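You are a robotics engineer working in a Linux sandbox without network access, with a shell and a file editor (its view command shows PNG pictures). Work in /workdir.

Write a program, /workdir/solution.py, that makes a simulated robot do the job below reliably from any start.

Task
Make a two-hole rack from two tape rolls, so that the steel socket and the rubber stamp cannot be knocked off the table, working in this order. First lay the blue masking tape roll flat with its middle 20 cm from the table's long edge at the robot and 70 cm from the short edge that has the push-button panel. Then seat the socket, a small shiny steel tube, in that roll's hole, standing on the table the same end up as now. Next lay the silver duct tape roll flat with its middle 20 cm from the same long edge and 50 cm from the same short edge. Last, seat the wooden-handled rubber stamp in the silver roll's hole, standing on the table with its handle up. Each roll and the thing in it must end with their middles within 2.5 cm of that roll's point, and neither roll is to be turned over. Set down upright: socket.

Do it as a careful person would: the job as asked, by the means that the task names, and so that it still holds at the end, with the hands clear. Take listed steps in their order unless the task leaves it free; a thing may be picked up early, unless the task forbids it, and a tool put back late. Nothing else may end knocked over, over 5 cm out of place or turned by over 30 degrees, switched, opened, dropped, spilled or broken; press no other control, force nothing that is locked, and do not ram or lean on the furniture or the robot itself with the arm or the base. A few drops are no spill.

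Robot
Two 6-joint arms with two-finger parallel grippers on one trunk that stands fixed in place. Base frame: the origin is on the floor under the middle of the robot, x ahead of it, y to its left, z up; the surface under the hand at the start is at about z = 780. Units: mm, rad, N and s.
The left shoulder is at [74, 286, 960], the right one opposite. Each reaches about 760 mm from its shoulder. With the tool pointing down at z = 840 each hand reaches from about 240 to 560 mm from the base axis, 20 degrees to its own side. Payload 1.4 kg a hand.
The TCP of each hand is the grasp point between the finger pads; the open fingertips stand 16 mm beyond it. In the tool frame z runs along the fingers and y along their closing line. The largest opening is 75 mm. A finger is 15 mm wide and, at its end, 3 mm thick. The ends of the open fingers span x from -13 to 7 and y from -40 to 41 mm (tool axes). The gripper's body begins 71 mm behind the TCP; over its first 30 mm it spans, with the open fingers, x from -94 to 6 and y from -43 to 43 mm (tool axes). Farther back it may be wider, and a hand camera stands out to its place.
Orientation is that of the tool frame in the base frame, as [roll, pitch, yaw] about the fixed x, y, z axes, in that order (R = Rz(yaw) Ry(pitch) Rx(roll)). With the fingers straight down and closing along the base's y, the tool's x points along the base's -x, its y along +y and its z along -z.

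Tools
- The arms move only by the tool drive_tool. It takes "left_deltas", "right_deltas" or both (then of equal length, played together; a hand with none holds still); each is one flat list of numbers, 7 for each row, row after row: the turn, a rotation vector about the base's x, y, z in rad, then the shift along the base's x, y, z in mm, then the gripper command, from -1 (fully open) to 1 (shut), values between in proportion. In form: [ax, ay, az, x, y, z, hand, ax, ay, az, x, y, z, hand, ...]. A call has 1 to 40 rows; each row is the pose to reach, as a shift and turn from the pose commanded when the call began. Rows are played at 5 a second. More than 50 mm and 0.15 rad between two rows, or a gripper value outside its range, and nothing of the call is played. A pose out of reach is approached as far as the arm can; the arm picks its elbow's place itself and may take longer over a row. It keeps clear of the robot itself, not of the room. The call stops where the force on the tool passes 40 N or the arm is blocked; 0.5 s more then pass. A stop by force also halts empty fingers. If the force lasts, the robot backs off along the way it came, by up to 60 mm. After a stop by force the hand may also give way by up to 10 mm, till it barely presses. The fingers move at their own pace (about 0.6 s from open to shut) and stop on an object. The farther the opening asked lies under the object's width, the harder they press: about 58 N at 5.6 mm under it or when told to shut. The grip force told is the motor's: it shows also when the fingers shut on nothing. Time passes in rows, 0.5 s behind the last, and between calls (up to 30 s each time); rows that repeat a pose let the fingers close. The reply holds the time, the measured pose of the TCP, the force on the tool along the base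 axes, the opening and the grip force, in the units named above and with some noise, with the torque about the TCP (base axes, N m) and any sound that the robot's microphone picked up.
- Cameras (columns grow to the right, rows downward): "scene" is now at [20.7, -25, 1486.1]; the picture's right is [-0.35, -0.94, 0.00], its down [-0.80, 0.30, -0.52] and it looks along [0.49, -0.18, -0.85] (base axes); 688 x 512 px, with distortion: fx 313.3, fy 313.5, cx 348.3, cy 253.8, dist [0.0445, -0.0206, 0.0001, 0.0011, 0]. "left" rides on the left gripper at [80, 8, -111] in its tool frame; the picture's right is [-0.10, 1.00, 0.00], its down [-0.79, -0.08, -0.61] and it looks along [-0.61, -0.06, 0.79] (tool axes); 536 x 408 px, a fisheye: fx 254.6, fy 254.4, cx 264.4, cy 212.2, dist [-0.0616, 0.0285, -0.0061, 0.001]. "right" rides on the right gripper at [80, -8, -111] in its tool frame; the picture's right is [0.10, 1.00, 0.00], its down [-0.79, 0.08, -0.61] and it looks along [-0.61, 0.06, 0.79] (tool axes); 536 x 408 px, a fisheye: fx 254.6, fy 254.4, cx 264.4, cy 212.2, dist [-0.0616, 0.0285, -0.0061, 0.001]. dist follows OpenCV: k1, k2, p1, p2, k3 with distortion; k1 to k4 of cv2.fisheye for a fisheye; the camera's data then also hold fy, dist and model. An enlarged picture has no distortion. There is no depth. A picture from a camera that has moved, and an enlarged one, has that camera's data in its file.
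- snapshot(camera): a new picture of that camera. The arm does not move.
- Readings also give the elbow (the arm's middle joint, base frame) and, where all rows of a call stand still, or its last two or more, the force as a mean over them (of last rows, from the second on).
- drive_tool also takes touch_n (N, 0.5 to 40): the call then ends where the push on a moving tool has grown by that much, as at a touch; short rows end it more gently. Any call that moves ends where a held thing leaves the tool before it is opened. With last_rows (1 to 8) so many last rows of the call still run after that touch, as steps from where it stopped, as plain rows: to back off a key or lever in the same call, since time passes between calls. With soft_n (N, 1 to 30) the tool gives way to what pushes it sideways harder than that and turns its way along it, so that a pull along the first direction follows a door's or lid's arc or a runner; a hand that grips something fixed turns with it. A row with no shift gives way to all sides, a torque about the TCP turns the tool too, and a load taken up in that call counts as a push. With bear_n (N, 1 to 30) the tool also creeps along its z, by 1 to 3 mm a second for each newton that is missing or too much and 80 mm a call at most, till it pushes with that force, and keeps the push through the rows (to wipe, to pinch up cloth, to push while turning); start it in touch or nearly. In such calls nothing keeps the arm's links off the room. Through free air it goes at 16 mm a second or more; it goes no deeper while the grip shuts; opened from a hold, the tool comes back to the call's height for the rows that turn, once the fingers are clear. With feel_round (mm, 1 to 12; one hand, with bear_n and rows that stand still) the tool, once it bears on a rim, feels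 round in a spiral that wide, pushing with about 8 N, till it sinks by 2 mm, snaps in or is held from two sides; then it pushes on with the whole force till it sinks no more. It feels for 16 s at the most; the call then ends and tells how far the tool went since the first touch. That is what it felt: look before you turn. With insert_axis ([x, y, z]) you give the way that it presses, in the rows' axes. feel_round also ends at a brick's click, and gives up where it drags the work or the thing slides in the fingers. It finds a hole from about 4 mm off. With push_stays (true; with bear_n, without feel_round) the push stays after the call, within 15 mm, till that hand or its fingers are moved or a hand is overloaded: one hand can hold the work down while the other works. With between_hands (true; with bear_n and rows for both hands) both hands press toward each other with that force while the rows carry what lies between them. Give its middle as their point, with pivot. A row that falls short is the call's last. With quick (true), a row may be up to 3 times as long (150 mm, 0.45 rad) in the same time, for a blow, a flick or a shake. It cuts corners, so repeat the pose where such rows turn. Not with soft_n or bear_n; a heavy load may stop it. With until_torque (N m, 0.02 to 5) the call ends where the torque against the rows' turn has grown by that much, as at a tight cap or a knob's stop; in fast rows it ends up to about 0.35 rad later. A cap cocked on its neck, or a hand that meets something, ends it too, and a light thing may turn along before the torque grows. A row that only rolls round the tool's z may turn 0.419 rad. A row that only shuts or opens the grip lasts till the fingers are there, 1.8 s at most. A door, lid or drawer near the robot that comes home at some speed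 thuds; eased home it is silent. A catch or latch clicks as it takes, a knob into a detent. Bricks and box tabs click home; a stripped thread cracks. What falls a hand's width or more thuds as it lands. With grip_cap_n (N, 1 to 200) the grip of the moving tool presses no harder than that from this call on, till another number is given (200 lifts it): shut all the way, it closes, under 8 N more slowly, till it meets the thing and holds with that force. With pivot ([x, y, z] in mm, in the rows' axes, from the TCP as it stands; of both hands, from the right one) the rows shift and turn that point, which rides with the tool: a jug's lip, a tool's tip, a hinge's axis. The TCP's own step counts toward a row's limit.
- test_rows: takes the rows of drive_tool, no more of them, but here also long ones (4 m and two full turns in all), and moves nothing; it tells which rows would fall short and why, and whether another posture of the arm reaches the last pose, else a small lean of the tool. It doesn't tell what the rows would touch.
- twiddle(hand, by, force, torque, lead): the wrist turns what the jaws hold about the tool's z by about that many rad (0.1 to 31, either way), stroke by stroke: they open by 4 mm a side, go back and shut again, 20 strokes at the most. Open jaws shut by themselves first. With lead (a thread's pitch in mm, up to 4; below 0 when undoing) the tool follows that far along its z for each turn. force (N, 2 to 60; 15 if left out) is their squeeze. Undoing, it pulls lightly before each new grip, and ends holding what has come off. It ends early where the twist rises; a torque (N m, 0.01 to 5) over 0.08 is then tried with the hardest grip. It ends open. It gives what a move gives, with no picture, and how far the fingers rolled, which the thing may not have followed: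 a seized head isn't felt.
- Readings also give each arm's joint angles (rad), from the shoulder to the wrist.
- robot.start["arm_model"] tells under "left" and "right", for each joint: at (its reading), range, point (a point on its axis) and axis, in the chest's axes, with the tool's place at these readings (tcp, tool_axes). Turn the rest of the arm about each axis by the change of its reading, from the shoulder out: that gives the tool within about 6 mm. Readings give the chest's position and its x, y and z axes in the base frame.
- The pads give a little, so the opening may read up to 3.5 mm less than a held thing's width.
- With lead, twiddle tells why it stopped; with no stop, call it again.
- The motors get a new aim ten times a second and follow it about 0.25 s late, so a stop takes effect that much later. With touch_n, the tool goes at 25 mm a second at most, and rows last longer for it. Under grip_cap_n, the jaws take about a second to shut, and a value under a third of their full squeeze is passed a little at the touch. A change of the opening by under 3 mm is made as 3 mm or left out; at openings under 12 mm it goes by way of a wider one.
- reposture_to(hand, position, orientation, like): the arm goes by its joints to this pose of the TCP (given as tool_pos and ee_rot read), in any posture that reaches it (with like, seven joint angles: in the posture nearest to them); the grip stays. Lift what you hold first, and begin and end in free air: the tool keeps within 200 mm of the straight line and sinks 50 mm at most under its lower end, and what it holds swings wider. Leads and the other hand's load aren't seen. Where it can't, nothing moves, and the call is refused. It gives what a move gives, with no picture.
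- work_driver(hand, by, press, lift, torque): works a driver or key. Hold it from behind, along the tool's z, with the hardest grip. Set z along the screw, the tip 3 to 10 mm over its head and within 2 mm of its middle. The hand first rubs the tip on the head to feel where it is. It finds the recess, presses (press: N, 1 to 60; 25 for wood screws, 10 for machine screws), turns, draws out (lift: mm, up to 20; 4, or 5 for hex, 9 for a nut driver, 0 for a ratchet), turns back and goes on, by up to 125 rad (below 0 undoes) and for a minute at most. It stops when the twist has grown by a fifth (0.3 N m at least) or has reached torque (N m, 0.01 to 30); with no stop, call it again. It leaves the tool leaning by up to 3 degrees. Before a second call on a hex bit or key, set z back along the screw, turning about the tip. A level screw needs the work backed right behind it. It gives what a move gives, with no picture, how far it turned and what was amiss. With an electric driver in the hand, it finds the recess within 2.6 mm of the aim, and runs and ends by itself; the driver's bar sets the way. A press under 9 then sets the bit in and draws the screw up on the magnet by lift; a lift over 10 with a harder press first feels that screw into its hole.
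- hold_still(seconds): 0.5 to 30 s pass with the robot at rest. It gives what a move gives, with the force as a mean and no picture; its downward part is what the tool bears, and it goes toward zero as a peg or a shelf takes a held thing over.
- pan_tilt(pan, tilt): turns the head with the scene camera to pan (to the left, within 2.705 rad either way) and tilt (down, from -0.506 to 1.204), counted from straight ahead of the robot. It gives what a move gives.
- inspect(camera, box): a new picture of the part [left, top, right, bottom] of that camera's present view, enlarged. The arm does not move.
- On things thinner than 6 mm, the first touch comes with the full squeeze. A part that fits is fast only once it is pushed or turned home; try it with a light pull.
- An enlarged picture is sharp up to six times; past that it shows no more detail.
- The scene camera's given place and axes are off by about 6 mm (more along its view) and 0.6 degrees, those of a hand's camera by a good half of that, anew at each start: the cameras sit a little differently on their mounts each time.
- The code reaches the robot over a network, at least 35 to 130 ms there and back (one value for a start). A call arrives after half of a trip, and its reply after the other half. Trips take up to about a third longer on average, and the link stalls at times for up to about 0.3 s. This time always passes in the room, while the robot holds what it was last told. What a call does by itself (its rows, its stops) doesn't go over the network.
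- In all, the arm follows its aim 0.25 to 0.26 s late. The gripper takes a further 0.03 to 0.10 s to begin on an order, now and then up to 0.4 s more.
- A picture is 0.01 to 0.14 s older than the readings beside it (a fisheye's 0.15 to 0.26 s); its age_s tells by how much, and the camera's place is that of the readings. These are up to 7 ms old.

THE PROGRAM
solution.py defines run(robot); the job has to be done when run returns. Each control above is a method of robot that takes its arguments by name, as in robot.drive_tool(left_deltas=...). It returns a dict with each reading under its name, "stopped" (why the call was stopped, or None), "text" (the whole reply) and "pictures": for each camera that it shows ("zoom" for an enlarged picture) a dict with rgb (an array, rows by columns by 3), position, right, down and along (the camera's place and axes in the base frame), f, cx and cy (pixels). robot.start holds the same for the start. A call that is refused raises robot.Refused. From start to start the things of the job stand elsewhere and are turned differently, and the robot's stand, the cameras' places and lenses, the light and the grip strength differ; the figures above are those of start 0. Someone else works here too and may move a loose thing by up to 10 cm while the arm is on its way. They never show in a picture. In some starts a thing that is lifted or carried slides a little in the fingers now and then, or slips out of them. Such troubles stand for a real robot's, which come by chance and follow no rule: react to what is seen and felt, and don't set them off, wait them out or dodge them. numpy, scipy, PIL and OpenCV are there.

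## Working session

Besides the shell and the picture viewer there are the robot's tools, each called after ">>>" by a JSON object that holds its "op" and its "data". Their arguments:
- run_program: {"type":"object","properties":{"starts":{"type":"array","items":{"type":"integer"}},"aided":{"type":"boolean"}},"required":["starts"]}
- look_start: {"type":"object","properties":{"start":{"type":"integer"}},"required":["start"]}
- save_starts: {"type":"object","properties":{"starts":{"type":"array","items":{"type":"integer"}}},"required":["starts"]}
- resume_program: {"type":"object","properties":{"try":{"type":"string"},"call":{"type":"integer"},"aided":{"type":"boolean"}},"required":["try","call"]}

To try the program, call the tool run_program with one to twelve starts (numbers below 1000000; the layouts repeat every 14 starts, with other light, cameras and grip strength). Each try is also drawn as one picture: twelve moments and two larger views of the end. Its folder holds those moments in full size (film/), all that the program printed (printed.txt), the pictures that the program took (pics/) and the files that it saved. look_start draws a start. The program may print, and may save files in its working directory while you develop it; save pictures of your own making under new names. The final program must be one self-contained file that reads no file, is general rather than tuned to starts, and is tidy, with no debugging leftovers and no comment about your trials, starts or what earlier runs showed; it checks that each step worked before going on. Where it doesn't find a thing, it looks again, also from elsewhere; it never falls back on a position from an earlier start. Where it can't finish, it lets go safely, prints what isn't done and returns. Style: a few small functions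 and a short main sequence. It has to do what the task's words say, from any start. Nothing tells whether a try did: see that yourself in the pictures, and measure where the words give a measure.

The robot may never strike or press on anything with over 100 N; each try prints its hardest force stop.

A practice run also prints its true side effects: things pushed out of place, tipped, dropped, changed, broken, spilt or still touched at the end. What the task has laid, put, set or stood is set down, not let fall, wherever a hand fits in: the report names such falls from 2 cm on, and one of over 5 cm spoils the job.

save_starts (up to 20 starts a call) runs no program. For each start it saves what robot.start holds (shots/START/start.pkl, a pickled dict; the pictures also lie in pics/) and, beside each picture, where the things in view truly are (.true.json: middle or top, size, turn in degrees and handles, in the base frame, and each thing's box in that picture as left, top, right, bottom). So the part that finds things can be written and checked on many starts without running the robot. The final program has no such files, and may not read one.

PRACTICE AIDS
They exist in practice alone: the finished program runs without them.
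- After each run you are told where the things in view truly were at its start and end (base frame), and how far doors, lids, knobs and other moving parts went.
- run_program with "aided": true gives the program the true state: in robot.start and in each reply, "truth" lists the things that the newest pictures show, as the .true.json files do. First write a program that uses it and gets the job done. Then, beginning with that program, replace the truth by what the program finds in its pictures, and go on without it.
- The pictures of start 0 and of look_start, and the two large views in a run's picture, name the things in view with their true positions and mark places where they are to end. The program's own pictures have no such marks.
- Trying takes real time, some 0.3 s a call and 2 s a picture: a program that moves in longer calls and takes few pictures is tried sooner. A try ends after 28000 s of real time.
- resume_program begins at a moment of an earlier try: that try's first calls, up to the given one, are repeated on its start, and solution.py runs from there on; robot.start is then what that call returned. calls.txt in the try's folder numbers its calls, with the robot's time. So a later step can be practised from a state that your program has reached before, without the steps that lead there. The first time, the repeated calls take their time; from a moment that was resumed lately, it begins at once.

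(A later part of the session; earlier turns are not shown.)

```bash
cd /workdir && grep -n -A42 "PLAN socket" runs/012_start31/notes.txt | cut -c1-230 | head -100
```

```text
51:[54 t=88] PLAN socket right [410.8  48.6 802. ] tilt 25.0 head 45 -> [ 505.8 -143.1  802. ] tilt 25.0 head 19 2.2s
52-[55 t=101]   grip 48 48.2 0.0 [ 146.9 -590.2 1019.8] tilt 11.3 head -73
53-[57 t=111]   follow right 2 [393.8  33.5 889.4] tilt 24.8 head 45 off [-0.8  0.9  0.1] [-0.2  0.1  0.5] F [0.2, 0.4, 0.9] w 48.2 
54-[58 t=111] look k06 right [387.8  23.2 892.3] tilt 25.3 head 48 error [ -6.  -10.3   2.9] [-0.7 -1.4  2.2] w 48.2 2.1s
55-[58 t=111]   find socket [409.7  48.4 780. ] tilt 0.0 head -0 near [410.8  48.6 780. ] true [415.0, 59.0, 794.0] tilt 0 yaw 28.0 z [780.0, 808.0] 0.0s
56-[59 t=115]   follow right 1 [401.6  41.4 837.3] tilt 24.6 head 45 off [-1.4 -0.3 -1.1] [-0.4  0.3  0.5] F [-3.7, -3.2, 0.4] w 48.2 
57-[60 t=115] look k07 right [401.3  41.6 836.2] tilt 24.6 head 46 error [ -6.3 -10.1   1.8] [-0.7 -1.5  2.5] w 48.2 2.9s
58-[60 t=115]   find socket [410.2  48.4 780. ] tilt 0.0 head -0 near [410.8  48.6 780. ] true [415.0, 59.0, 794.0] tilt 0 yaw 28.0 z [780.0, 808.0] 0.0s
59-[61 t=120]   follow right 1 [408.9  48.5 801.2] tilt 25.0 head 45 off [-1.3  0.  -0.8] [0.  0.  0.2] F [-4.6, -3.2, 0.9] w 48.2 
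60-[62 t=121]   grip 0 17.6 50.9 [410.2  48.8 801.5] tilt 25.1 head 45
61-[62 t=121] TAKEN socket [ 9.3 -0.2 19.3] [-42.4   0.2 -90.6]
62-[63 t=122]   follow right 1 [411.5  49.3 844.1] tilt 25.1 head 45 off [ 1.3  0.5 -2.4] [-0.1 -0.1 -0.2] F [1.6, 2.4, -2.8] w 15.8 true [415.0, 59.0, 812.0] tilt 1 yaw 34.0 z [798.0, 827.0]
63-[64 t=124]   follow right 1 [409.8  49.  847.1] tilt 25.3 head 45 off [-0.4  0.2  0.6] [ 0.2 -0.   0.1] F [4.0, 4.7, 1.0] w 15.8 true [413.0, 59.0, 816.0] tilt 1 yaw 35.0 z [801.0, 830.0]
64-[65 t=126]   follow right 9 [ 508.3 -144.8  849.7] tilt 25.2 head 19 off [ 2.4 -2.   3.2] [ 0.1 -0.1 -0.4] F [-1.1, 0.4, 0.7] w 15.8 true [510.0, -134.0, 821.0] tilt 1 yaw 15.0 z [807.0, 835.0]
65-[66 t=126] look k08 right [ 507.1 -147.6  851.9] tilt 24.8 head 19 error [ -7.5 -12.9   4. ] [-0.9 -1.1  2.5] w 15.8 2.6s
66-[66 t=126]   find blue masking tape roll [ 539.  -190.6  780. ] tilt 0.0 head -0 near [ 505.8 -143.1  780. ] true [543.0, -177.0, 792.0] tilt 0 yaw 90.0 z [780.0, 805.0] 0.1s
67-[67 t=130]   follow right 1 [ 508.  -147.2  849.7] tilt 25.2 head 19 off [0.9 0.4 3.2] [ 0.1 -0.4  0. ] F [2.0, 1.0, 4.9] w 15.8 true [511.0, -134.0, 819.0] tilt 1 yaw 15.0 z [805.0, 833.0]
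68-[68 t=131]   follow right 1 [ 508.  -147.   849.6] tilt 25.2 head 19 off [0.9 0.6 3.1] [ 0.1 -0.4 -0.1] F [-0.6, -0.1, 4.6] w 15.8 true [512.0, -134.0, 819.0] tilt 1 yaw 14.0 z [805.0, 833.0]
69-[69 t=132]   follow right 1 [ 508.1 -147.2  849.3] tilt 25.2 head 19 off [1.  0.4 2.8] [ 0.2 -0.3  0.2] F [-4.2, -1.2, 3.5] w 15.8 true [512.0, -134.0, 819.0] tilt 1 yaw 15.0 z [805.0, 833.0]
70-[70 t=133]   follow right 1 [ 508.4 -147.7  849.2] tilt 25.2 head 19 off [ 1.3 -0.1  2.7] [ 0.2 -0.4  0. ] F [-3.8, -0.9, 4.7] w 15.8 true [512.0, -134.0, 819.0] tilt 1 yaw 15.0 z [805.0, 833.0]
71-[71 t=136]   follow right 9 [405.2  48.9 833. ] tilt 23.6 head 45 off [ -5.6  -0.1 -13.5] [-1.1  1.   0.2] F [-5.1, -5.8, 0.4] w 15.8 true [410.0, 60.0, 800.0] tilt 1 yaw 40.0 z [786.0, 814.0]
72-[72 t=136] look k09 right [407.1  51.1 830.6] tilt 24.0 head 45 error [ -5.6 -10.7   1.6] [-0.7 -1.5  2.3] w 15.8 2.5s
73-[73 t=140]   follow right 1 [414.9  53.8 823.9] tilt 26.5 head 45 off [ 4.   4.8 10.4] [ 1.2 -0.8 -0. ] F [1.1, 1.8, 4.4] w 15.8 true [417.0, 65.0, 794.0] tilt 2 yaw 41.0 z [780.0, 809.0]
74-[74 t=141]   follow right 1 [415.   53.7 823.1] tilt 26.9 head 45 off [4.1 4.7 9.6] [ 1.3 -1.3 -0. ] F [-3.5, -2.7, 5.9] w 15.8 true [418.0, 65.0, 794.0] tilt 1 yaw 41.0 z [780.0, 808.0]
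75-[75 t=142]   follow right 1 [414.8  53.7 822.8] tilt 26.7 head 45 off [3.9 4.7 9.3] [ 1.3 -0.9  0.3] F [-4.2, -3.3, 7.1] w 15.8 true [418.0, 65.0, 794.0] tilt 1 yaw 41.0 z [780.0, 808.0]
76-[76 t=143]   follow right 1 [415.   53.3 822. ] tilt 26.7 head 45 off [4.1 4.3 8.5] [ 1.2 -1.   0. ] F [-0.5, -0.2, 11.6] w 15.8 true [418.0, 65.0, 794.0] tilt 1 yaw 41.0 z [780.0, 808.0]
77-[77 t=144]   follow right 1 [414.9  53.4 821.9] tilt 26.5 head 45 off [4.  4.4 4.9] [ 1.1 -0.9 -0. ] F [-3.4, -3.2, 10.6] w 15.8 true [418.0, 65.0, 794.0] tilt 1 yaw 41.0 z [780.0, 808.0]
78-[78 t=145]   follow right 1 [415.   53.3 821.6] tilt 26.4 head 45 off [4.1 4.3 4.7] [ 1.  -0.8 -0. ] F [-2.9, -0.9, 14.1] w 15.8 true [418.0, 65.0, 794.0] tilt 0 yaw 41.0 z [780.0, 808.0]
79-[79 t=146] LOWERED 20.071777757101927
80-[80 t=147]   grip 36 35.6 0.0 [404.1  40.5 798.5] tilt 21.7 head 45
81-[81 t=148]   follow right 1 [396.7  32.2 800.1] tilt 19.2 head 44 off [ -7.4  -8.3 -13.4] [-1.8  1.7 -0.1] F [2.9, 2.6, -2.6] w 35.6 
82-[82 t=150]   follow right 1 [387.3  21.2 884.9] tilt 19.8 head 44 off [-4.9 -7.7 -2.4] [-1.7  0.9 -0.3] F [5.0, 5.6, -1.0] w 35.6 
83-[83 t=152]   follow right 1 [374.9  11.  989.9] tilt 21.9 head 45 off [ 1.9  0.6 -0.5] [ 0.4  0.1 -0.1] F [0.1, 0.1, -2.4] w 35.6 
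84-[84 t=156]   follow right 1 [ 378.7 -298.9 1022.7] tilt 17.2 head 1 off [-1.3  1.1  2.7] [-0.  -0.1  0.6] F [6.0, 1.4, 3.7] w 35.6 
85-[85 t=160]   follow right 1 [ 149.1 -590.  1019.6] tilt 11.4 head -73 off [-0.9  0.  -0.4] [ 0.   0.  -0.3] F [-1.7, 3.9, -2.6] w 35.6 
86-[85 t=160] PRINT the blue masking tape roll is no longer where it was
87-[93 t=161] SURVEY k10 7.3s points [array([ 504.1, -144.3]), array([505.4,  55.7])] eye [  31.6    7.8 1500.4]
88-[93 t=161]     blue masking tape roll [ 538.5 -190.5  780. ] tilt 0.0 head -0 true [543.0, -177.0, 792.0] tilt 0 yaw 90.0 z [780.0, 805.0]
89-[93 t=161]     silver duct tape roll [431.4 221.5 780. ] tilt 0.0 head -0 true [435.0, 231.0, 804.0] tilt 0 yaw -73.0 z [780.0, 828.0]
90-[93 t=161]     socket [413.3  55.4 780. ] tilt 0.0 head -0 true [418.0, 65.0, 794.0] tilt 0 yaw 41.0 z [780.0, 808.0]
91-[93 t=161]     rubber stamp [ 697.1 -102.6  780. ] tilt 0.0 head 90 true [701.0, -88.0, 819.0] tilt 0 yaw -90.0 z [780.0, 858.0]
92-[93 t=161] PLAN blue masking tape roll right [ 522.6 -145.9  801. ] tilt 25.0 head 13 -> [ 483.3 -101.8  801. ] tilt 25.0 head 19 4.5s
93-[94 t=175]   grip 48 47.5 0.0 [ 149.3 -590.3 1019.8] tilt 11.4 head -73
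--
129:[129 t=224] PLAN socket right [413.3  55.4 802. ] tilt 25.0 head 45 -> [ 503.9 -140.4  802. ] tilt 25.0 head 20 1.3s
130-[130 t=235]   grip 48 47.9 0.0 [ 147.7 -590.4 1018.3] tilt 11.3 head -73
131-[132 t=245]   follow right 2 [396.5  41.7 892.4] tilt 25.2 head 46 off [-0.7  2.5  3.1] [ 0.3 -0.   0.4] F [1.6, 0.4, 1.8] w 47.9 
132-[133 t=245] look k15 right [390.7  31.7 895.1] tilt 25.7 head 48 error [ -5.8 -10.    2.7] [-0.7 -1.5  2.2] w 47.9 2.7s
133-[133 t=245]   find socket [413.4  55.2 780. ] tilt 0.0 head -0 near [413.3  55.4 780. ] true [418.0, 65.0, 794.0] tilt 0 yaw 41.0 z [780.0, 808.0] 0.0s
134-[134 t=250]   follow right 1 [403.4  48.  836.6] tilt 24.6 head 45 off [-3.4 -0.5 -1.8] [-0.4  0.1  0. ] F [-4.6, -3.4, 0.8] w 47.9 
135-[135 t=251]   follow right 1 [409.9  47.2 838.3] tilt 25.2 head 45 off [ 3.1 -1.3 -0.1] [ 0.2 -0.1 -0.4] F [-7.1, -5.9, -0.3] w 47.9 
136-[136 t=252]   follow right 1 [407.4  48.6 838.8] tilt 25.0 head 45 off [0.6 0.1 0.4] [-0. -0.  0.] F [1.1, 0.1, -0.7] w 47.9 
137-[137 t=252] look k16 right [408.3  46.9 837.3] tilt 25.0 head 45 error [ -4.9 -11.7   1.2] [-0.7 -1.4  2.1] w 47.9 2.9s
138-[137 t=252]   find socket [413.3  55.2 780. ] tilt 0.0 head -0 near [413.3  55.4 780. ] true [418.0, 65.0, 794.0] tilt 0 yaw 41.0 z [780.0, 808.0] 0.0s
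139-[138 t=256]   follow right 1 [411.6  53.8 800.9] tilt 24.6 head 45 off [-1.7 -1.4 -1.1] [-0.3  0.2  0. ] F [-2.6, -3.5, 1.1] w 47.9 
140-[139 t=257]   grip 0 17.3 50.8 [413.   55.  800.9] tilt 24.8 head 45
141-[139 t=257] TAKEN socket [ 8.5 -0.1 19.2] [-42.   -0.  -90.7]
142-[140 t=259]   follow right 1 [412.9  54.9 843. ] tilt 24.7 head 45 off [-0.1 -0.1 -2.9] [-0.   0.1  0. ] F [0.9, 0.2, -3.4] w 17.3 true [418.0, 66.0, 835.0] tilt 0 yaw 41.0 z [821.0, 850.0]
143-[141 t=260]   follow right 1 [413.   55.1 845.9] tilt 24.6 head 45 off [ 0.   0.1 -0. ] [-0.2  0.1 -0. ] F [0.2, -0.3, -2.5] w 17.3 true [418.0, 66.0, 838.0] tilt 0 yaw 41.0 z [824.0, 852.0]
144-[142 t=263]   follow right 9 [ 505.2 -142.4  848.2] tilt 25.0 head 19 off [ 1.7 -1.9  2.3] [-0.2 -0.3 -0.6] F [2.6, 1.5, -0.2] w 17.3 true [508.0, -130.0, 843.0] tilt 0 yaw 15.0 z [829.0, 857.0]
145-[143 t=263] look k17 right [ 502.4 -143.1  850.8] tilt 24.6 head 20 error [ -7.7 -12.4   3.8] [-0.9 -1.   2.5] w 17.3 3.0s
146-[143 t=263]   find blue masking tape roll [ 504.3 -140.5  780. ] tilt 0.0 head -0 near [ 503.9 -140.4  780. ] true [509.0, -128.0, 792.0] tilt 0 yaw 101.0 z [780.0, 805.0] 0.1s
147-[144 t=267]   follow right 1 [ 502.5 -138.4  839.3] tilt 25.1 head 20 off [-1.5  2.2  1.3] [ 0.4 -0.1  0.3] F [-1.0, -0.7, 1.8] w 17.3 true [509.0, -127.0, 832.0] tilt 0 yaw 15.0 z [818.0, 846.0]
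148-[145 t=268]   follow right 1 [ 503.9 -141.9  836.2] tilt 24.7 head 20 off [-0.1 -1.3 -1.8] [-0.1  0.1 -0.1] F [-6.8, -1.8, -0.4] w 17.3 true [510.0, -128.0, 829.0] tilt 0 yaw 15.0 z [815.0, 843.0]
149-[146 t=269]   follow right 1 [ 504.3 -139.5  833.7] tilt 25.1 head 20 off [0.3 1.1 2.5] [ 0.  -0.2  0. ] F [0.2, -0.7, 1.3] w 17.3 true [511.0, -128.0, 826.0] tilt 0 yaw 15.0 z [812.0, 841.0]
150-[147 t=270]   follow right 1 [ 503.  -141.4  825.7] tilt 24.4 head 20 off [-1.  -0.8 -3. ] [-0.1  0.5 -0.1] F [-2.5, -0.9, 0.8] w 17.3 true [509.0, -128.0, 818.0] tilt 0 yaw 15.0 z [804.0, 832.0]
151-[148 t=271]   follow right 1 [ 503.9 -140.2  822.3] tilt 25.1 head 20 off [-0.1  0.4  1.6] [-0.2 -0.4  0.2] F [0.7, 0.2, 1.5] w 17.3 true [511.0, -129.0, 815.0] tilt 1 yaw 15.0 z [801.0, 829.0]
152-[149 t=272]   follow right 1 [ 502.2 -141.7  814.8] tilt 24.2 head 20 off [-1.8 -1.1 -2.5] [-0.1  0.7 -0.1] F [0.0, 0.0, 0.5] w 17.3 true [508.0, -129.0, 807.0] tilt 1 yaw 15.0 z [793.0, 821.0]
153-[150 t=274]   follow right 1 [ 506.  -138.8  812.7] tilt 25.5 head 20 off [2.  1.8 2.9] [ 0.2 -0.6  0.1] F [0.2, -1.2, 0.8] w 17.3 true [513.0, -127.0, 805.0] tilt 1 yaw 15.0 z [791.0, 820.0]
154-[151 t=275]   follow right 1 [ 504.5 -141.5  806.4] tilt 24.8 head 20 off [ 0.5 -0.9 -1.3] [-0.1 -0.  -0.2] F [-0.9, -0.4, 1.3] w 17.3 true [511.0, -128.0, 799.0] tilt 0 yaw 15.0 z [785.0, 813.0]
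155-[152 t=276]   follow right 1 [ 503.8 -140.6  802.7] tilt 24.8 head 20 off [-0.2 -0.   1.3] [-0.1  0.   0.2] F [-0.7, -0.3, 1.1] w 17.3 true [510.0, -128.0, 795.0] tilt 0 yaw 15.0 z [781.0, 810.0]
156-[153 t=277]   follow right 1 [ 505.5 -139.   801.7] tilt 25.1 head 20 off [1.5 1.6 4. ] [ 0.3 -0.2  0.1] F [5.6, 1.7, 4.0] w 17.3 true [512.0, -127.0, 794.0] tilt 1 yaw 15.0 z [780.0, 808.0]
157-[154 t=278]   follow right 1 [ 506.1 -140.5  800.9] tilt 25.3 head 20 off [2.1 0.1 4.2] [ 0.4 -0.4 -0.1] F [3.4, 1.3, 7.1] w 17.3 true [512.0, -127.0, 794.0] tilt 1 yaw 15.0 z [780.0, 808.0]
158-[155 t=279]   follow right 1 [ 505.1 -138.5  801. ] tilt 25.5 head 20 off [1.1 2.1 5.1] [ 0.2 -0.6  0.1] F [-0.2, -0.7, 6.3] w 17.3 true [512.0, -127.0, 794.0] tilt 1 yaw 15.0 z [780.0, 808.0]
159-[156 t=280] LOWERED 0.008446151027442284
160-[157 t=281]   grip 36 36.4 0.1 [ 504.6 -139.2  800.8] tilt 25.4 head 20
161-[158 t=282]   follow right 1 [ 498.8 -142.1  809.7] tilt 23.8 head 20 off [-5.8 -2.9 -6.1] [-0.8  1.4 -0.1] F [0.9, 0.1, -3.1] w 36.4 
162-[159 t=284]   follow right 1 [ 489.3 -146.1  890.4] tilt 25.6 head 20 off [ 2.8 -0.3  1.9] [-0.  -0.3 -0.1] F [0.1, -0.7, -2.5] w 36.4 
163-[160 t=286]   follow right 1 [ 458.4 -156.9  990.5] tilt 25.8 head 20 off [ 0.9 -0.6  0.8] [ 0.  -0.4  0.1] F [-0.3, 0.1, -2.4] w 36.4 
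164-[161 t=288]   follow right 1 [ 381.4 -300.2 1020.7] tilt 17.5 head 0 off [ 1.4 -0.2  0.7] [-0.4 -0.3  0.2] F [-0.1, 1.2, -0.1] w 36.4 
165-[162 t=292]   follow right 1 [ 145.1 -588.5 1020.9] tilt 11.2 head -73 off [-4.9  1.5  0.9] [ 0.3 -0.1 -0.3] F [-0.9, 3.2, -2.6] w 36.4 
166-[170 t=293] SURVEY k18 5.6s points [array([ 504.1, -144.3]), array([505.3,  55.7])] eye [  31.6    7.8 1500.3]
167-[170 t=293]     blue masking tape roll [ 503.9 -140.4  780. ] tilt 0.0 head -0 true [509.0, -128.0, 792.0] tilt 0 yaw 101.0 z [780.0, 805.0]
168-[170 t=293]     silver duct tape roll [431.3 221.4 780. ] tilt 0.0 head -0 true [435.0, 231.0, 804.0] tilt 0 yaw -73.0 z [780.0, 828.0]
169-[170 t=293]     socket [ 507.7 -140.   780. ] tilt 0.0 head -0 true [512.0, -127.0, 794.0] tilt 0 yaw 15.0 z [780.0, 808.0]
170-[170 t=293]     rubber stamp [ 697.  -102.5  780. ] tilt 0.0 head 90 true [701.0, -88.0, 819.0] tilt 0 yaw -90.0 z [780.0, 858.0]
171-[170 t=293] PLAN silver duct tape roll left [416.  175.9 814. ] tilt 25.0 head -12 -> [477.4  16.5 814. ] tilt 25.0 head -29 3.6s
```

```bash
cd /workdir && grep -n -A24 "PLAN silver" runs/012_start27/notes.txt | cut -c1-230 | head -30; echo; grep -n -A50 "PLAN rubber" runs/012_start34/notes.txt | cut -c1-260 | head -60
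```

```text
94:[96 t=160] PLAN silver duct tape roll left [524.7 197.7 814. ] tilt 25.0 head -7 -> [484.3  -9.2 814. ] tilt 25.0 head -31 5.2s
95-[97 t=176]   grip 49.5 50.0 0.1 [ 150.9  591.2 1020.1] tilt 11.5 head 73
96-[98 t=184]   follow left 2 [502.9 200.3 902.3] tilt 24.9 head -7 off [ 0.8 -0.   1. ] [ 0.3  0.  -0.3] F [0.7, -0.2, 1.4] w 50.0 
97-[99 t=184] look k10 left [505.7 207.1 905.9] tilt 26.1 head -7 error [2.8 6.8 3.6] [-0.1 -1.2  0.4] w 50.0 2.5s
98-[99 t=184]   find silver duct tape roll [536.1 244.5 780. ] tilt 0.0 head -0 near [535.8 244.5 780. ] true [531.0, 236.0, 804.0] tilt 0 yaw 6.0 z [780.0, 828.0] 0.1s
99-[100 t=188]   follow left 1 [514.1 199.3 851.4] tilt 25.2 head -7 off [-1.5  0.5  1. ] [ 0.1 -0.2 -0. ] F [0.2, 0.8, 1.6] w 50.0 
100-[101 t=188] look k11 left [514.9 202.  850.7] tilt 25.2 head -7 error [3.6 9.5 2.9] [-0.1 -1.2  0.5] w 50.0 2.6s
101-[101 t=188]   find silver duct tape roll [536.3 244.5 780. ] tilt 0.0 head -0 near [535.8 244.5 780. ] true [531.0, 236.0, 804.0] tilt 0 yaw 6.0 z [780.0, 828.0] 0.1s
102-[102 t=192]   follow left 1 [522.9 197.9 811.2] tilt 24.3 head -7 off [-2.3  0.2 -2.8] [0.2 0.7 0.1] F [-5.2, 2.1, -0.1] w 50.0 
103-[103 t=193]   follow left 1 [527.3 195.4 814.4] tilt 25.1 head -7 off [ 2.1 -2.3  0.4] [-0.5 -0.1 -0.5] F [-1.7, -0.2, -1.3] w 50.0 
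104-[104 t=194]   follow left 1 [525.1 197.8 812.8] tilt 25.2 head -6 off [-0.1  0.1 -1.2] [ 0.2 -0.3  0.3] F [5.4, -0.5, -1.1] w 50.0 
105-[105 t=195]   grip 0 20.0 59.2 [525.2 197.4 812.8] tilt 25.5 head -6
106-[105 t=195] TAKEN silver duct tape roll [ 8.8 48.  32.3] [-43.    0.2 -90.3]
107-[106 t=197]   follow left 1 [522.  197.8 841.8] tilt 24.5 head -6 off [-3.2  0.4 -1. ] [-0.   0.9  0. ] F [-0.5, 0.4, -2.1] w 16.8 true [529.0, 234.0, 806.0] tilt 1 yaw 9.0 z [781.0, 832.0]
108-[107 t=198]   follow left 1 [522.4 197.6 841.5] tilt 24.7 head -6 off [-2.8  0.2 -1.3] [-0.   0.8  0.1] F [1.0, 1.2, -1.6] w 16.8 true [529.0, 234.0, 806.0] tilt 1 yaw 9.0 z [781.0, 831.0]
109-[108 t=199]   follow left 1 [524.6 197.8 841.5] tilt 25.3 head -6 off [-0.6  0.4 -1.3] [-0.1  0.1 -0.2] F [-0.2, -0.8, -1.6] w 16.8 true [532.0, 233.0, 806.0] tilt 1 yaw 9.0 z [781.0, 831.0]
110-[109 t=202]   follow left 9 [486.9  -3.8 844.6] tilt 25.9 head -31 off [3.  5.4 1.8] [ 0.1 -0.6  0.2] F [-6.1, 4.0, -1.0] w 16.8 true [511.0, 24.0, 804.0] tilt 0 yaw -15.0 z [780.0, 828.0]
111-[110 t=202] look k12 left [485.1  -4.  842.1] tilt 25.8 head -31 error [1.8 9.3 0.4] [-0.2 -1.1  0.6] w 16.8 2.5s
112-[111 t=205]   follow left 1 [486.7  -8.6 841.2] tilt 26.7 head -31 off [ 2.9  0.6 16.3] [-0.5 -1.2  0.1] F [-5.5, 6.3, 4.1] w 16.8 true [513.0, 20.0, 804.0] tilt 0 yaw -16.0 z [780.0, 828.0]
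113-[112 t=206]   follow left 1 [491.4 -14.7 840.2] tilt 27.7 head -31 off [ 7.6 -5.5 15.3] [-1.3 -1.9 -0. ] F [-5.4, 5.8, 7.8] w 16.8 true [518.0, 13.0, 804.0] tilt 0 yaw -16.0 z [780.0, 828.0]
114-[113 t=207]   follow left 1 [490.9 -14.4 839.9] tilt 27.6 head -31 off [ 7.1 -5.2 15. ] [-1.2 -1.8 -0. ] F [-1.6, 2.0, 12.3] w 16.8 true [518.0, 13.0, 804.0] tilt 0 yaw -16.0 z [780.0, 828.0]
115-[114 t=208]   follow left 1 [490.7 -14.4 839.3] tilt 27.5 head -31 off [ 6.9 -5.2 14.4] [-1.1 -1.7 -0.2] F [-2.3, 2.2, 16.3] w 16.8 true [518.0, 13.0, 804.0] tilt 0 yaw -16.0 z [780.0, 828.0]
116-[115 t=210]   follow left 1 [490.9 -14.4 839.9] tilt 27.7 head -31 off [ 0.2  0.  -2.8] [-0.2 -0.2  0.1] F [0.4, 1.9, 11.6] w 16.8 true [518.0, 13.0, 804.0] tilt 0 yaw -16.0 z [780.0, 828.0]
117-[116 t=210]   follow left 1 [490.9 -14.3 840. ] tilt 27.8 head -31 off [ 0.2  0.1 -2.7] [-0.1 -0.3  0.1] F [-0.1, 1.8, 11.4] w 16.8 true [518.0, 13.0, 804.0] tilt 0 yaw -16.0 z [780.0, 828.0]
118-[117 t=212]   follow left 1 [490.9 -14.4 839.6] tilt 27.3 head -31 off [ 0.2  0.  -3.1] [0.2 0.1 0.1] F [-2.5, 2.5, 13.4] w 16.8 true [518.0, 13.0, 804.0] tilt 0 yaw -16.0 z [780.0, 828.0]
--
138:[138 t=237] PLAN silver duct tape roll left [545.4 179.9 814. ] tilt 25.0 head -8 -> [484.4  -9.1 814. ] tilt 25.0 head -31 6.0s
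139-[139 t=252]   grip 49.5 49.6 0.2 [ 148.4  588.4 1019.5] tilt 11.1 head 73
140-[140 t=260]   follow left 2 [522.3 183.7 901.3] tilt 24.9 head -9 off [-0.5  0.5 -0. ] [-0.   0.1 -0.2] F [0.3, 0.3, 1.4] w 49.6 
141-[141 t=260] look k15 left [525.1 190.6 904.9] tilt 26.1 head -8 error [2.8 6.9 3.6] [-0.1 -1.2  0.3] w 49.6 2.2s

129:[129 t=216] PLAN rubber stamp left [623.2 246.2 841. ] tilt 35.0 head -5 -> [552.1 116.7 841. ] tilt 35.0 head -20 3.1s
130-[130 t=227]   grip 61 61.0 0.1 [ 147.1  589.7 1020.9] tilt 11.5 head 73
131-[131 t=235]   follow left 2 [592.8 248.4 922.8] tilt 34.7 head -6 off [ 0.4 -0.7 -0.8] [-0.   0.3 -0.4] F [-5.5, 0.4, 0.1] w 61.0 
132-[132 t=235] look k14 left [584.3 250.7 919.8] tilt 33.1 head -5 error [-8.5  2.3 -3. ] [1.7 1.5 1.2] w 61.0 2.6s
133-[132 t=235]   find rubber stamp [621.1 245.7 780. ] tilt 0.0 head 91 near [623.2 246.2 780. ] true [628.0, 243.0, 819.0] tilt 0 yaw -90.0 z [780.0, 858.0] 0.3s
134-[133 t=240]   follow left 1 [608.3 247.7 875.4] tilt 35.1 head -5 off [0.  0.8 0. ] [-0.3 -0.1  0. ] F [-4.9, -0.4, -0.2] w 61.0 
135-[134 t=240] look k15 left [608.3 245.7 874.9] tilt 34.9 head -6 error [-8.5  0.3 -3.5] [1.6 1.7 1.1] w 61.0 2.4s
136-[134 t=240]   find rubber stamp [621.1 245.6 780. ] tilt 0.0 head 90 near [623.2 246.2 780. ] true [628.0, 243.0, 819.0] tilt 0 yaw -90.0 z [780.0, 858.0] 0.2s
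137-[135 t=244]   follow left 1 [620.7 246.6 841.8] tilt 34.7 head -5 off [-0.3  1.   0.8] [0.  0.3 0.2] F [-6.9, -0.1, 0.1] w 61.0 
138-[136 t=245]   grip 0 29.9 51.7 [621.2 246.9 841.9] tilt 34.8 head -5
139-[136 t=245] TAKEN rubber stamp [35.3 -1.5 50.9] [-57.    0.2 -82.2]
140-[137 t=247]   follow left 1 [622.9 247.2 906.8] tilt 34.2 head -5 off [ 1.7  0.3 -5.1] [0.1 0.5 0.1] F [-0.5, -0.7, -2.7] w 29.9 true [630.0, 244.0, 883.0] tilt 1 yaw -90.0 z [843.0, 922.0]
141-[138 t=248]   follow left 1 [620.6 246.8 913.3] tilt 34.8 head -5 off [-0.6 -0.1  1.4] [ 0.1 -0.1  0. ] F [7.5, -1.2, 0.7] w 29.9 true [628.0, 244.0, 889.0] tilt 0 yaw -90.0 z [850.0, 928.0]
142-[139 t=250]   follow left 6 [549.5 116.4 909.8] tilt 34.5 head -20 off [-3.1 -1.5 -2.1] [-0.1  0.4  0. ] F [5.3, -1.4, -0.6] w 29.9 true [558.0, 118.0, 886.0] tilt 0 yaw -105.0 z [846.0, 925.0]
143-[140 t=250] look k16 left [549.6 120.8 908.4] tilt 34.8 head -20 error [-8.4  4.7 -4.9] [2.3 1.1 1.2] w 29.9 2.4s
144-[140 t=250]   fit 0.92 [547.9 121.9 843.7] tilt 3.8 head 76 guess [549.4 120.2 846.4] tilt 0.6 head 75 true [558.0, 118.0, 886.0] tilt 0 yaw -105.0 z [846.0, 925.0]
145-[140 t=250]   find silver duct tape roll [552.2 116.8 780. ] tilt 0.0 head -0 near [552.1 116.7 780. ] true [559.0, 114.0, 804.0] tilt 0 yaw 44.0 z [780.0, 828.0] 0.1s
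146-[141 t=254]   follow left 1 [554.1 120.7 904.6] tilt 36.4 head -20 off [ 0.2  0.7 -0. ] [-0.2 -0.2  0.2] F [1.8, -0.6, 1.4] w 29.9 true [562.0, 114.0, 882.0] tilt 4 yaw -105.0 z [841.0, 923.0]
147-[142 t=254] look k17 left [553.6 118.8 904.8] tilt 36.4 head -20 error [-8.9  2.8 -4.7] [2.3 1.1 1.2] w 29.9 2.2s
148-[142 t=254]   fit 0.77 [528.6 128.9 835.1] tilt 21.8 head 80 guess [552.1 115.2 840.3] tilt 0.3 head 76 true [562.0, 114.0, 882.0] tilt 4 yaw -105.0 z [841.0, 923.0]
149-[142 t=254]   find silver duct tape roll [552.1 116.9 780. ] tilt 0.0 head -0 near [552.1 116.7 780. ] true [559.0, 114.0, 804.0] tilt 0 yaw 44.0 z [780.0, 828.0] 0.1s
150-[143 t=258]   follow left 1 [557.6 124.9 915.3] tilt 57.4 head -22 off [1.8 0.3 1.1] [0.  0.3 0.2] F [5.0, -1.6, -1.2] w 29.9 true [574.0, 114.0, 891.0] tilt 24 yaw -107.0 z [843.0, 939.0]
151-[144 t=259]   follow left 1 [557.3 125.  911.8] tilt 58.1 head -23 off [1.5 0.4 1.5] [ 0.2 -0.6 -0.2] F [0.8, -0.6, 1.3] w 29.9 true [574.0, 115.0, 889.0] tilt 25 yaw -107.0 z [841.0, 937.0]
152-[145 t=260]   follow left 1 [553.5 124.4 905.3] tilt 57.6 head -22 off [-2.3 -0.2 -1.5] [-0.3  0.3  0.2] F [-0.5, -0.7, 1.3] w 29.9 true [571.0, 115.0, 882.0] tilt 25 yaw -106.0 z [834.0, 931.0]
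153-[146 t=261]   follow left 1 [554.4 123.3 898.8] tilt 57.4 head -22 off [-1.4 -1.3 -1.5] [ 0.1  0.3 -0.1] F [-0.2, 0.0, -0.4] w 29.9 true [572.0, 115.0, 876.0] tilt 25 yaw -107.0 z [828.0, 924.0]
154-[147 t=262]   follow left 1 [556.6 125.  894.2] tilt 57.8 head -22 off [0.8 0.4 0.4] [ 0.2 -0.2  0. ] F [-1.0, 1.2, 1.5] w 29.9 true [573.0, 115.0, 871.0] tilt 25 yaw -107.0 z [823.0, 919.0]
155-[148 t=263]   follow left 1 [557.  124.3 892. ] tilt 58.0 head -22 off [ 1.2 -0.3  2.8] [-0.2 -0.3  0.1] F [0.1, -0.4, 1.8] w 29.9 true [574.0, 114.0, 869.0] tilt 25 yaw -107.0 z [821.0, 917.0]
156-[149 t=264]   follow left 1 [557.1 124.1 891.7] tilt 58.3 head -23 off [ 1.3 -0.5  4.7] [-0.1 -0.6 -0.4] F [1.0, -0.4, 2.1] w 29.9 true [574.0, 113.0, 869.0] tilt 25 yaw -107.0 z [821.0, 917.0]
157-[150 t=265]   follow left 1 [557.  123.1 891.3] tilt 58.5 head -22 off [ 1.2 -1.5  4.6] [-0.5 -0.6  0.1] F [0.6, 0.3, 2.8] w 29.9 true [574.0, 113.0, 869.0] tilt 26 yaw -107.0 z [821.0, 917.0]
158-[151 t=266] LOWERED 37.051470454031346
159-[152 t=267]   follow left 1 [553.3 126.  904.2] tilt 56.7 head -22 off [-3.5  2.5 -5.4] [0.5 1.4 0.6] F [-0.5, -0.5, -3.7] w 29.9 true [569.0, 116.0, 880.0] tilt 24 yaw -106.0 z [832.0, 928.0]
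160-[153 t=267] look k18 left [555.2 125.5 900.3] tilt 56.6 head -21 error [-7.   2.3 -8.6] [1.5 1.7 1.7] w 29.9 1.5s
161-[153 t=267]   fit 0.89 [567.7 109.5 843.2] tilt 18.3 head 87 guess [549.6 116.7 826.2] tilt 1.8 head 80 true [569.0, 116.0, 880.0] tilt 24 yaw -106.0 z [832.0, 928.0]
162-[153 t=267]   find silver duct tape roll [552.2 116.5 780. ] tilt 0.0 head -0 near [552.1 116.7 780. ] true [559.0, 114.0, 804.0] tilt 0 yaw 44.0 z [780.0, 828.0] 0.1s
163-[154 t=270]   follow left 1 [555.7 119.9 904.8] tilt 39.2 head -21 off [ 0.6 -1.1  4.4] [-0.1 -0.6 -0.5] F [-4.1, 2.6, -0.4] w 29.9 true [564.0, 117.0, 886.0] tilt 7 yaw -106.0 z [843.0, 929.0]
164-[155 t=271]   follow left 1 [555.3 120.6 900.5] tilt 38.6 head -21 off [ 0.2 -0.4  0.1] [ 0.2 -0.1 -0.1] F [-4.2, 1.3, -1.3] w 29.9 true [563.0, 118.0, 882.0] tilt 6 yaw -106.0 z [839.0, 924.0]
165-[156 t=271] look k19 left [554.5 123.3 904. ] tilt 38.7 head -21 error [-7.8  5.  -5.1] [2.2 1.2 1.6] w 29.9 2.3s
166-[156 t=271]   fit 0.83 [552.2 119.3 842.5] tilt 1.2 head 85 guess [552.3 119.7 843.6] tilt 1.1 head 84 true [563.0, 118.0, 882.0] tilt 6 yaw -106.0 z [839.0, 924.0]
167-[156 t=271]   find silver duct tape roll [552.2 116.7 780. ] tilt 0.0 head -0 near [552.1 116.7 780. ] true [559.0, 114.0, 804.0] tilt 0 yaw 44.0 z [780.0, 828.0] 0.1s
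168-[157 t=275]   follow left 1 [555.5 122.2 901.3] tilt 38.4 head -21 off [-0.   0.6 -0.1] [-0.2  0.  -0. ] F [-4.9, 1.4, -1.5] w 29.9 true [563.0, 114.0, 879.0] tilt 7 yaw -105.0 z [836.0, 922.0]
169-[158 t=276]   follow left 1 [555.6 120.9 898.1] tilt 38.1 head -20 off [ 0.1 -0.7  1.8] [0.2 0.1 0.4] F [-0.3, 0.1, 1.5] w 29.9 true [564.0, 115.0, 876.0] tilt 7 yaw -105.0 z [833.0, 918.0]
170-[159 t=277]   follow left 1 [555.1 122.6 892.8] tilt 38.3 head -21 off [-0.4  1.  -0.3] [-0.1  0.1 -0.2] F [0.7, -1.5, 1.3] w 29.9 true [563.0, 115.0, 870.0] tilt 7 yaw -106.0 z [828.0, 913.0]
171-[160 t=278]   follow left 1 [555.  120.4 888.7] tilt 38.3 head -21 off [-0.5 -1.2  0.9] [-0.  -0.  -0.1] F [0.5, 0.2, 2.1] w 29.9 true [563.0, 115.0, 866.0] tilt 7 yaw -105.0 z [824.0, 909.0]
172-[161 t=279]   follow left 1 [556.  123.7 881.3] tilt 38.0 head -20 off [ 0.5  2.1 -2.4] [0.2 0.2 0.4] F [1.2, -0.1, 1.0] w 29.9 true [563.0, 116.0, 859.0] tilt 7 yaw -105.0 z [816.0, 902.0]
173-[162 t=280]   follow left 1 [554.8 119.9 876.2] tilt 38.2 head -21 off [-0.7 -1.7 -0.1] [-0.2  0.2 -0.2] F [0.1, 0.4, 1.0] w 29.9 true [563.0, 115.0, 854.0] tilt 7 yaw -105.0 z [811.0, 897.0]
174-[163 t=281]   follow left 1 [555.3 123.3 870.7] tilt 38.3 head -20 off [-0.2  1.7 -0.5] [ 0.  -0.   0.3] F [0.4, 0.0, 0.6] w 29.9 true [563.0, 116.0, 848.0] tilt 7 yaw -105.0 z [805.0, 891.0]
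175-[164 t=282]   follow left 1 [554.7 120.8 867.8] tilt 38.3 head -21 off [-0.8 -0.8  2.1] [ 0.1 -0.  -0.2] F [0.5, 0.2, 1.4] w 29.9 true [563.0, 115.0, 845.0] tilt 7 yaw -105.0 z [803.0, 888.0]
176-[165 t=284]   follow left 1 [555.8 122.1 862.2] tilt 38.3 head -20 off [ 0.3  0.5 -0.6] [-0.1 -0.   0.3] F [0.7, 0.0, 1.6] w 29.9 true [564.0, 115.0, 840.0] tilt 7 yaw -105.0 z [797.0, 882.0]
177-[166 t=284]   follow left 1 [555.9 122.8 857.1] tilt 38.1 head -21 off [ 0.4  1.2 -0.1] [ 0.2  0.1 -0.1] F [0.5, 0.7, 2.3] w 29.9 true [564.0, 115.0, 835.0] tilt 7 yaw -105.0 z [792.0, 877.0]
178-[167 t=286]   follow left 1 [554.8 119.5 851.6] tilt 38.2 head -21 off [-0.7 -2.1 -0.5] [ 0.1  0.  -0.4] F [1.2, 0.2, 0.6] w 29.9 true [564.0, 115.0, 829.0] tilt 7 yaw -105.0 z [786.0, 872.0]
179-[168 t=286]   follow left 1 [555.2 121.7 846.9] tilt 38.4 head -21 off [-0.3  0.1  0.3] [-0.  -0.1  0.1] F [-0.3, 0.4, 1.4] w 29.9 true [563.0, 115.0, 825.0] tilt 7 yaw -105.0 z [782.0, 868.0]
```

```bash
cd /workdir && grep -n -A22 "PLAN blue" runs/012_start26/notes.txt | cut -c1-230 | sed -n 18,50p; echo; grep -n -A22 "PLAN blue" runs/012_start28/notes.txt | cut -c1-230 | head -24
```

```text
35-[41 t=67]     silver duct tape roll [364.4 236.9 780. ] tilt 0.0 head -0 true [383.0, 237.0, 804.0] tilt 0 yaw -111.0 z [780.0, 828.0]
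36-[41 t=67]     socket [447.2   4.5 780. ] tilt 0.0 head -0 true [467.0, 6.0, 794.0] tilt 0 yaw 120.0 z [780.0, 808.0]
37-[41 t=67]     rubber stamp [627.8 128.7 780. ] tilt 0.0 head 90 true [649.0, 131.0, 819.0] tilt 0 yaw -90.0 z [780.0, 858.0]
38:[41 t=67] PLAN blue masking tape roll right [ 417.3 -408.   801. ] tilt 25.0 head -10 -> [ 501.4 -179.   801. ] tilt 25.0 head 21 5.9s
39-[42 t=83]   grip 48 48.1 0.1 [ 149.6 -592.7 1021.7] tilt 11.7 head -74
40-[43 t=88]   follow right 2 [ 396.3 -401.9  889.7] tilt 25.0 head -9 off [1.5 2.3 1.4] [ 0.5 -0.1  1. ] F [-0.4, 0.7, 1.3] w 48.1 
41-[44 t=88] look k05 right [ 372.7 -410.4  896.9] tilt 27.7 head -7 error [-23.6  -8.5   7.2] [-1.7 -2.5  1.7] w 48.1 2.1s
42-[44 t=88]   find blue masking tape roll [ 430.4 -363.1  780. ] tilt 0.0 head -0 near [ 430.6 -362.6  780. ] true [451.0, -359.0, 792.0] tilt 0 yaw 15.0 z [780.0, 805.0] 0.0s
43-[45 t=92]   follow right 1 [ 405.9 -406.5  835.4] tilt 24.7 head -10 off [-1.8  0.5 -2. ] [-0.4  0.4 -0. ] F [-4.4, 0.7, 1.4] w 48.1 
44-[46 t=93]   follow right 1 [ 410.  -407.7  839.4] tilt 25.3 head -10 off [ 2.3 -0.7  2. ] [ 0.2 -0.3 -0.4] F [0.8, -0.7, -1.1] w 48.1 
45-[47 t=94]   follow right 1 [ 407.3 -407.1  836.7] tilt 25.0 head -9 off [-0.4 -0.1 -0.7] [-0.1  0.   0.3] F [5.2, -1.7, 0.3] w 48.1 
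46-[48 t=94] look k06 right [ 408.7 -405.5  836.4] tilt 25.1 head -9 error [-22.2  -6.9   6.9] [-1.6 -2.5  1.9] w 48.1 2.1s
47-[48 t=94]   find blue masking tape roll [ 430.5 -363.   780. ] tilt 0.0 head -0 near [ 430.6 -362.6  780. ] true [451.0, -359.0, 792.0] tilt 0 yaw 15.0 z [780.0, 805.0] 0.1s
48-[49 t=97]   follow right 1 [ 416.1 -407.9  800.4] tilt 24.6 head -10 off [-1.1  0.6 -0.6] [ 0.   0.4 -0. ] F [-1.0, 0.3, 1.6] w 48.1 
49-[50 t=98]   grip 0 18.9 56.1 [ 416.2 -408.6  799.6] tilt 24.6 head -10
50-[50 t=98] TAKEN blue masking tape roll [ 2.2 47.4 20.3] [-41.6  -0.3 -90.9]
51-[51 t=99]   follow right 1 [ 414.4 -408.   826.2] tilt 24.3 head -10 off [-1.8  0.6 -3.4] [-0.1  0.3  0.1] F [1.2, -0.5, -2.7] w 18.9 true [446.0, -359.0, 820.0] tilt 2 yaw 18.0 z [806.0, 834.0]
52-[52 t=100]   follow right 1 [ 415.3 -407.7  828.9] tilt 24.1 head -10 off [-0.9  0.9 -0.7] [0.1 0.5 0. ] F [0.2, 0.3, -3.2] w 18.9 true [447.0, -359.0, 823.0] tilt 2 yaw 18.0 z [808.0, 837.0]
53-[53 t=102] STOP/SOUND drive_tool stopped in row 4 (right hand): the held thing left the tool; the commanded pose is now the measured one ["right joints allow a turn about the tool's z of: [2.094, -2.094]", 'stopped in row 4 (ri
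54-[54 t=103]   grip 36 35.9 0.0 [ 449.4 -327.4  834.2] tilt 25.7 head 2
55-[55 t=104]   follow right 1 [ 448.5 -327.6  846.3] tilt 25.3 head 2 off [-0.9 -0.2 -2.9] [-0.   0.4 -0.1] F [1.7, 0.2, -1.7] w 35.9 
56-[56 t=106]   follow right 1 [ 430.3 -327.2  923.1] tilt 26.1 head 2 off [0.4 0.9 1.4] [-0.2 -0.4  0.2] F [-0.7, -1.1, -2.0] w 35.9 
57-[57 t=107]   follow right 1 [ 399.2 -330.  1021.9] tilt 25.9 head 2 off [ 0.6 -0.8 -0.9] [ 0.3 -0.1 -0.2] F [0.1, 0.7, -2.5] w 35.9 
58-[58 t=108]   follow right 1 [ 381.3 -299.4 1022. ] tilt 17.2 head 0 off [1.3 0.6 2. ] [-0.2 -0.   0.3] F [2.8, -1.3, 1.5] w 35.9 
59-[59 t=112]   follow right 1 [ 147.6 -591.1 1020.3] tilt 11.2 head -74 off [-2.4 -1.1  0.3] [ 0.2  0.2 -1.1] F [-0.7, 3.1, -2.0] w 35.9 
60-[59 t=112] PRINT the fingers do not hold the blue masking tape roll
--
66:[67 t=113] PLAN blue masking tape roll right [ 418.6 -389.4  801. ] tilt 25.0 head -7 -> [ 501.4 -179.   801. ] tilt 25.0 head 21 4.9s
67-[68 t=127]   grip 48 48.1 0.0 [ 147.6 -591.3 1020.4] tilt 11.2 head -74
68-[69 t=132]   follow right 2 [ 397.3 -384.6  889.2] tilt 25.2 head -6 off [1.3 2.2 0.9] [ 0.4 -0.3  1.1] F [0.2, -0.2, 2.3] w 48.1 
69-[70 t=132] look k08 right [ 373.8 -392.4  896.6] tilt 27.9 head -4 error [-23.5  -7.8   7.4] [-1.6 -2.5  1.7] w 48.1 2.7s
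70-[70 t=132]   find blue masking tape roll [ 429.5 -344.   780. ] tilt 0.0 head -0 near [ 429.6 -343.4  780. ] true [450.0, -340.0, 792.0] tilt 0 yaw 14.0 z [780.0, 805.0] 0.1s
71-[71 t=136]   follow right 1 [ 406.7 -390.8  834.8] tilt 24.3 head -7 off [-2.4 -1.9 -2.6] [-0.2  0.7 -0.5] F [-4.2, -0.5, 0.1] w 48.1 

18:[22 t=24] PLAN blue masking tape roll right [ 321.7 -397.4  801. ] tilt 25.0 head -11 -> [ 464.4 -238.8  801. ] tilt 25.0 head 15 6.7s
19-[23 t=44]   grip 48 48.0 0.2 [ 147.5 -590.2 1019. ] tilt 11.7 head -73
20-[24 t=49]   follow right 2 [ 300.5 -392.1  891.6] tilt 24.9 head -10 off [1.3 1.1 3.3] [0.4 0.  0.3] F [-0.6, -1.2, 1.1] w 48.0 
21-[25 t=49] look k02 right [ 297.3 -410.5  901.9] tilt 28.4 head -15 error [ -3.2 -18.4  10.3] [ 2.  -3.8 -5. ] w 48.0 2.8s
22-[25 t=49]   find blue masking tape roll [ 336.4 -352.6  780. ] tilt 0.0 head -0 near [ 335.9 -352.3  780. ] true [338.0, -340.0, 792.0] tilt 0 yaw -30.0 z [780.0, 805.0] 0.1s
23-[26 t=54]   follow right 1 [ 311.2 -395.7  832.9] tilt 24.6 head -11 off [-1.6  0.2 -4.5] [-0.   0.4 -0.3] F [-1.1, -1.6, 2.1] w 48.0 
24-[27 t=55]   follow right 1 [ 312.6 -395.7  836. ] tilt 24.9 head -11 off [-0.2  0.2 -1.4] [ 0.2  0.  -0.1] F [-0.3, 0.3, -2.8] w 48.0 
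25-[28 t=55] look k03 right [ 313.6 -393.6  833.8] tilt 25.0 head -11 error [ -2.2 -16.3   8.1] [ 2.1 -3.9 -5.1] w 48.0 3.0s
26-[28 t=55]   find blue masking tape roll [ 336.5 -352.5  780. ] tilt 0.0 head -0 near [ 335.9 -352.3  780. ] true [338.0, -340.0, 792.0] tilt 0 yaw -30.0 z [780.0, 805.0] 0.1s
27-[29 t=59]   follow right 1 [ 321.9 -396.8  802.5] tilt 25.3 head -11 off [-0.4  0.8  1.5] [ 0.2 -0.3 -0. ] F [0.3, 0.1, 2.1] w 48.0 
28-[30 t=60]   grip 0 17.2 57.7 [ 322.3 -396.9  801.8] tilt 25.3 head -10
29-[30 t=60] TAKEN blue masking tape roll [ 4.  46.2 22.2] [-42.8   0.1 -90.4]
30-[31 t=62] STOP/SOUND drive_tool stopped in row 3 (right hand): the held thing left the tool; the commanded pose is now the measured one ["right joints allow a turn about the tool's z of: [2.443, -1.92]", 'stopped in row 3 (righ
31-[32 t=63]   grip 36 36.0 0.0 [ 320.7 -397.5  832.3] tilt 24.8 head -11
32-[33 t=64]   follow right 1 [ 319.8 -397.2  845.5] tilt 24.7 head -11 off [-0.9  0.3 -1.8] [0.  0.1 0. ] F [-1.0, -0.1, -1.8] w 36.0 
33-[34 t=66]   follow right 1 [ 302.  -395.8  923.1] tilt 24.6 head -11 off [-0.2 -1.7  2.9] [-0.1  0.1 -0.2] F [0.0, 0.8, -2.2] w 36.0 
34-[35 t=68]   follow right 1 [ 275.5 -388.8 1019.8] tilt 25.1 head -10 off [ 3.  -0.2 -1.9] [-0.1 -0.3  0.1] F [0.0, 1.4, -3.3] w 36.0 
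35-[36 t=70]   follow right 1 [ 378.2 -299.  1019.9] tilt 17.2 head 0 off [-1.8  1.  -0.1] [0.2 0.  0.1] F [-4.8, -1.4, -4.2] w 36.0 
36-[37 t=74]   follow right 1 [ 149.2 -589.8 1021.1] tilt 11.2 head -73 off [-0.8  0.2  1.1] [ 0.2  0.2 -0.6] F [1.0, -0.9, 0.9] w 36.0 
37-[37 t=74] PRINT the fingers do not hold the blue masking tape roll
38-[45 t=75] SURVEY k04 7.6s points [array([ 457.5, -192. ]), array([456.6,   8. ])] eye [  31.6    7.8 1503. ]
39-[45 t=75]     blue masking tape roll [ 332.3 -350.1  780. ] tilt 0.0 head -0 true [334.0, -338.0, 792.0] tilt 0 yaw -27.0 z [780.0, 805.0]
40-[45 t=75]     silver duct tape roll [341.7 142.1 780. ] tilt 0.0 head -0 true [346.0, 151.0, 804.0] tilt 0 yaw 148.0 z [780.0, 828.0]
--
```

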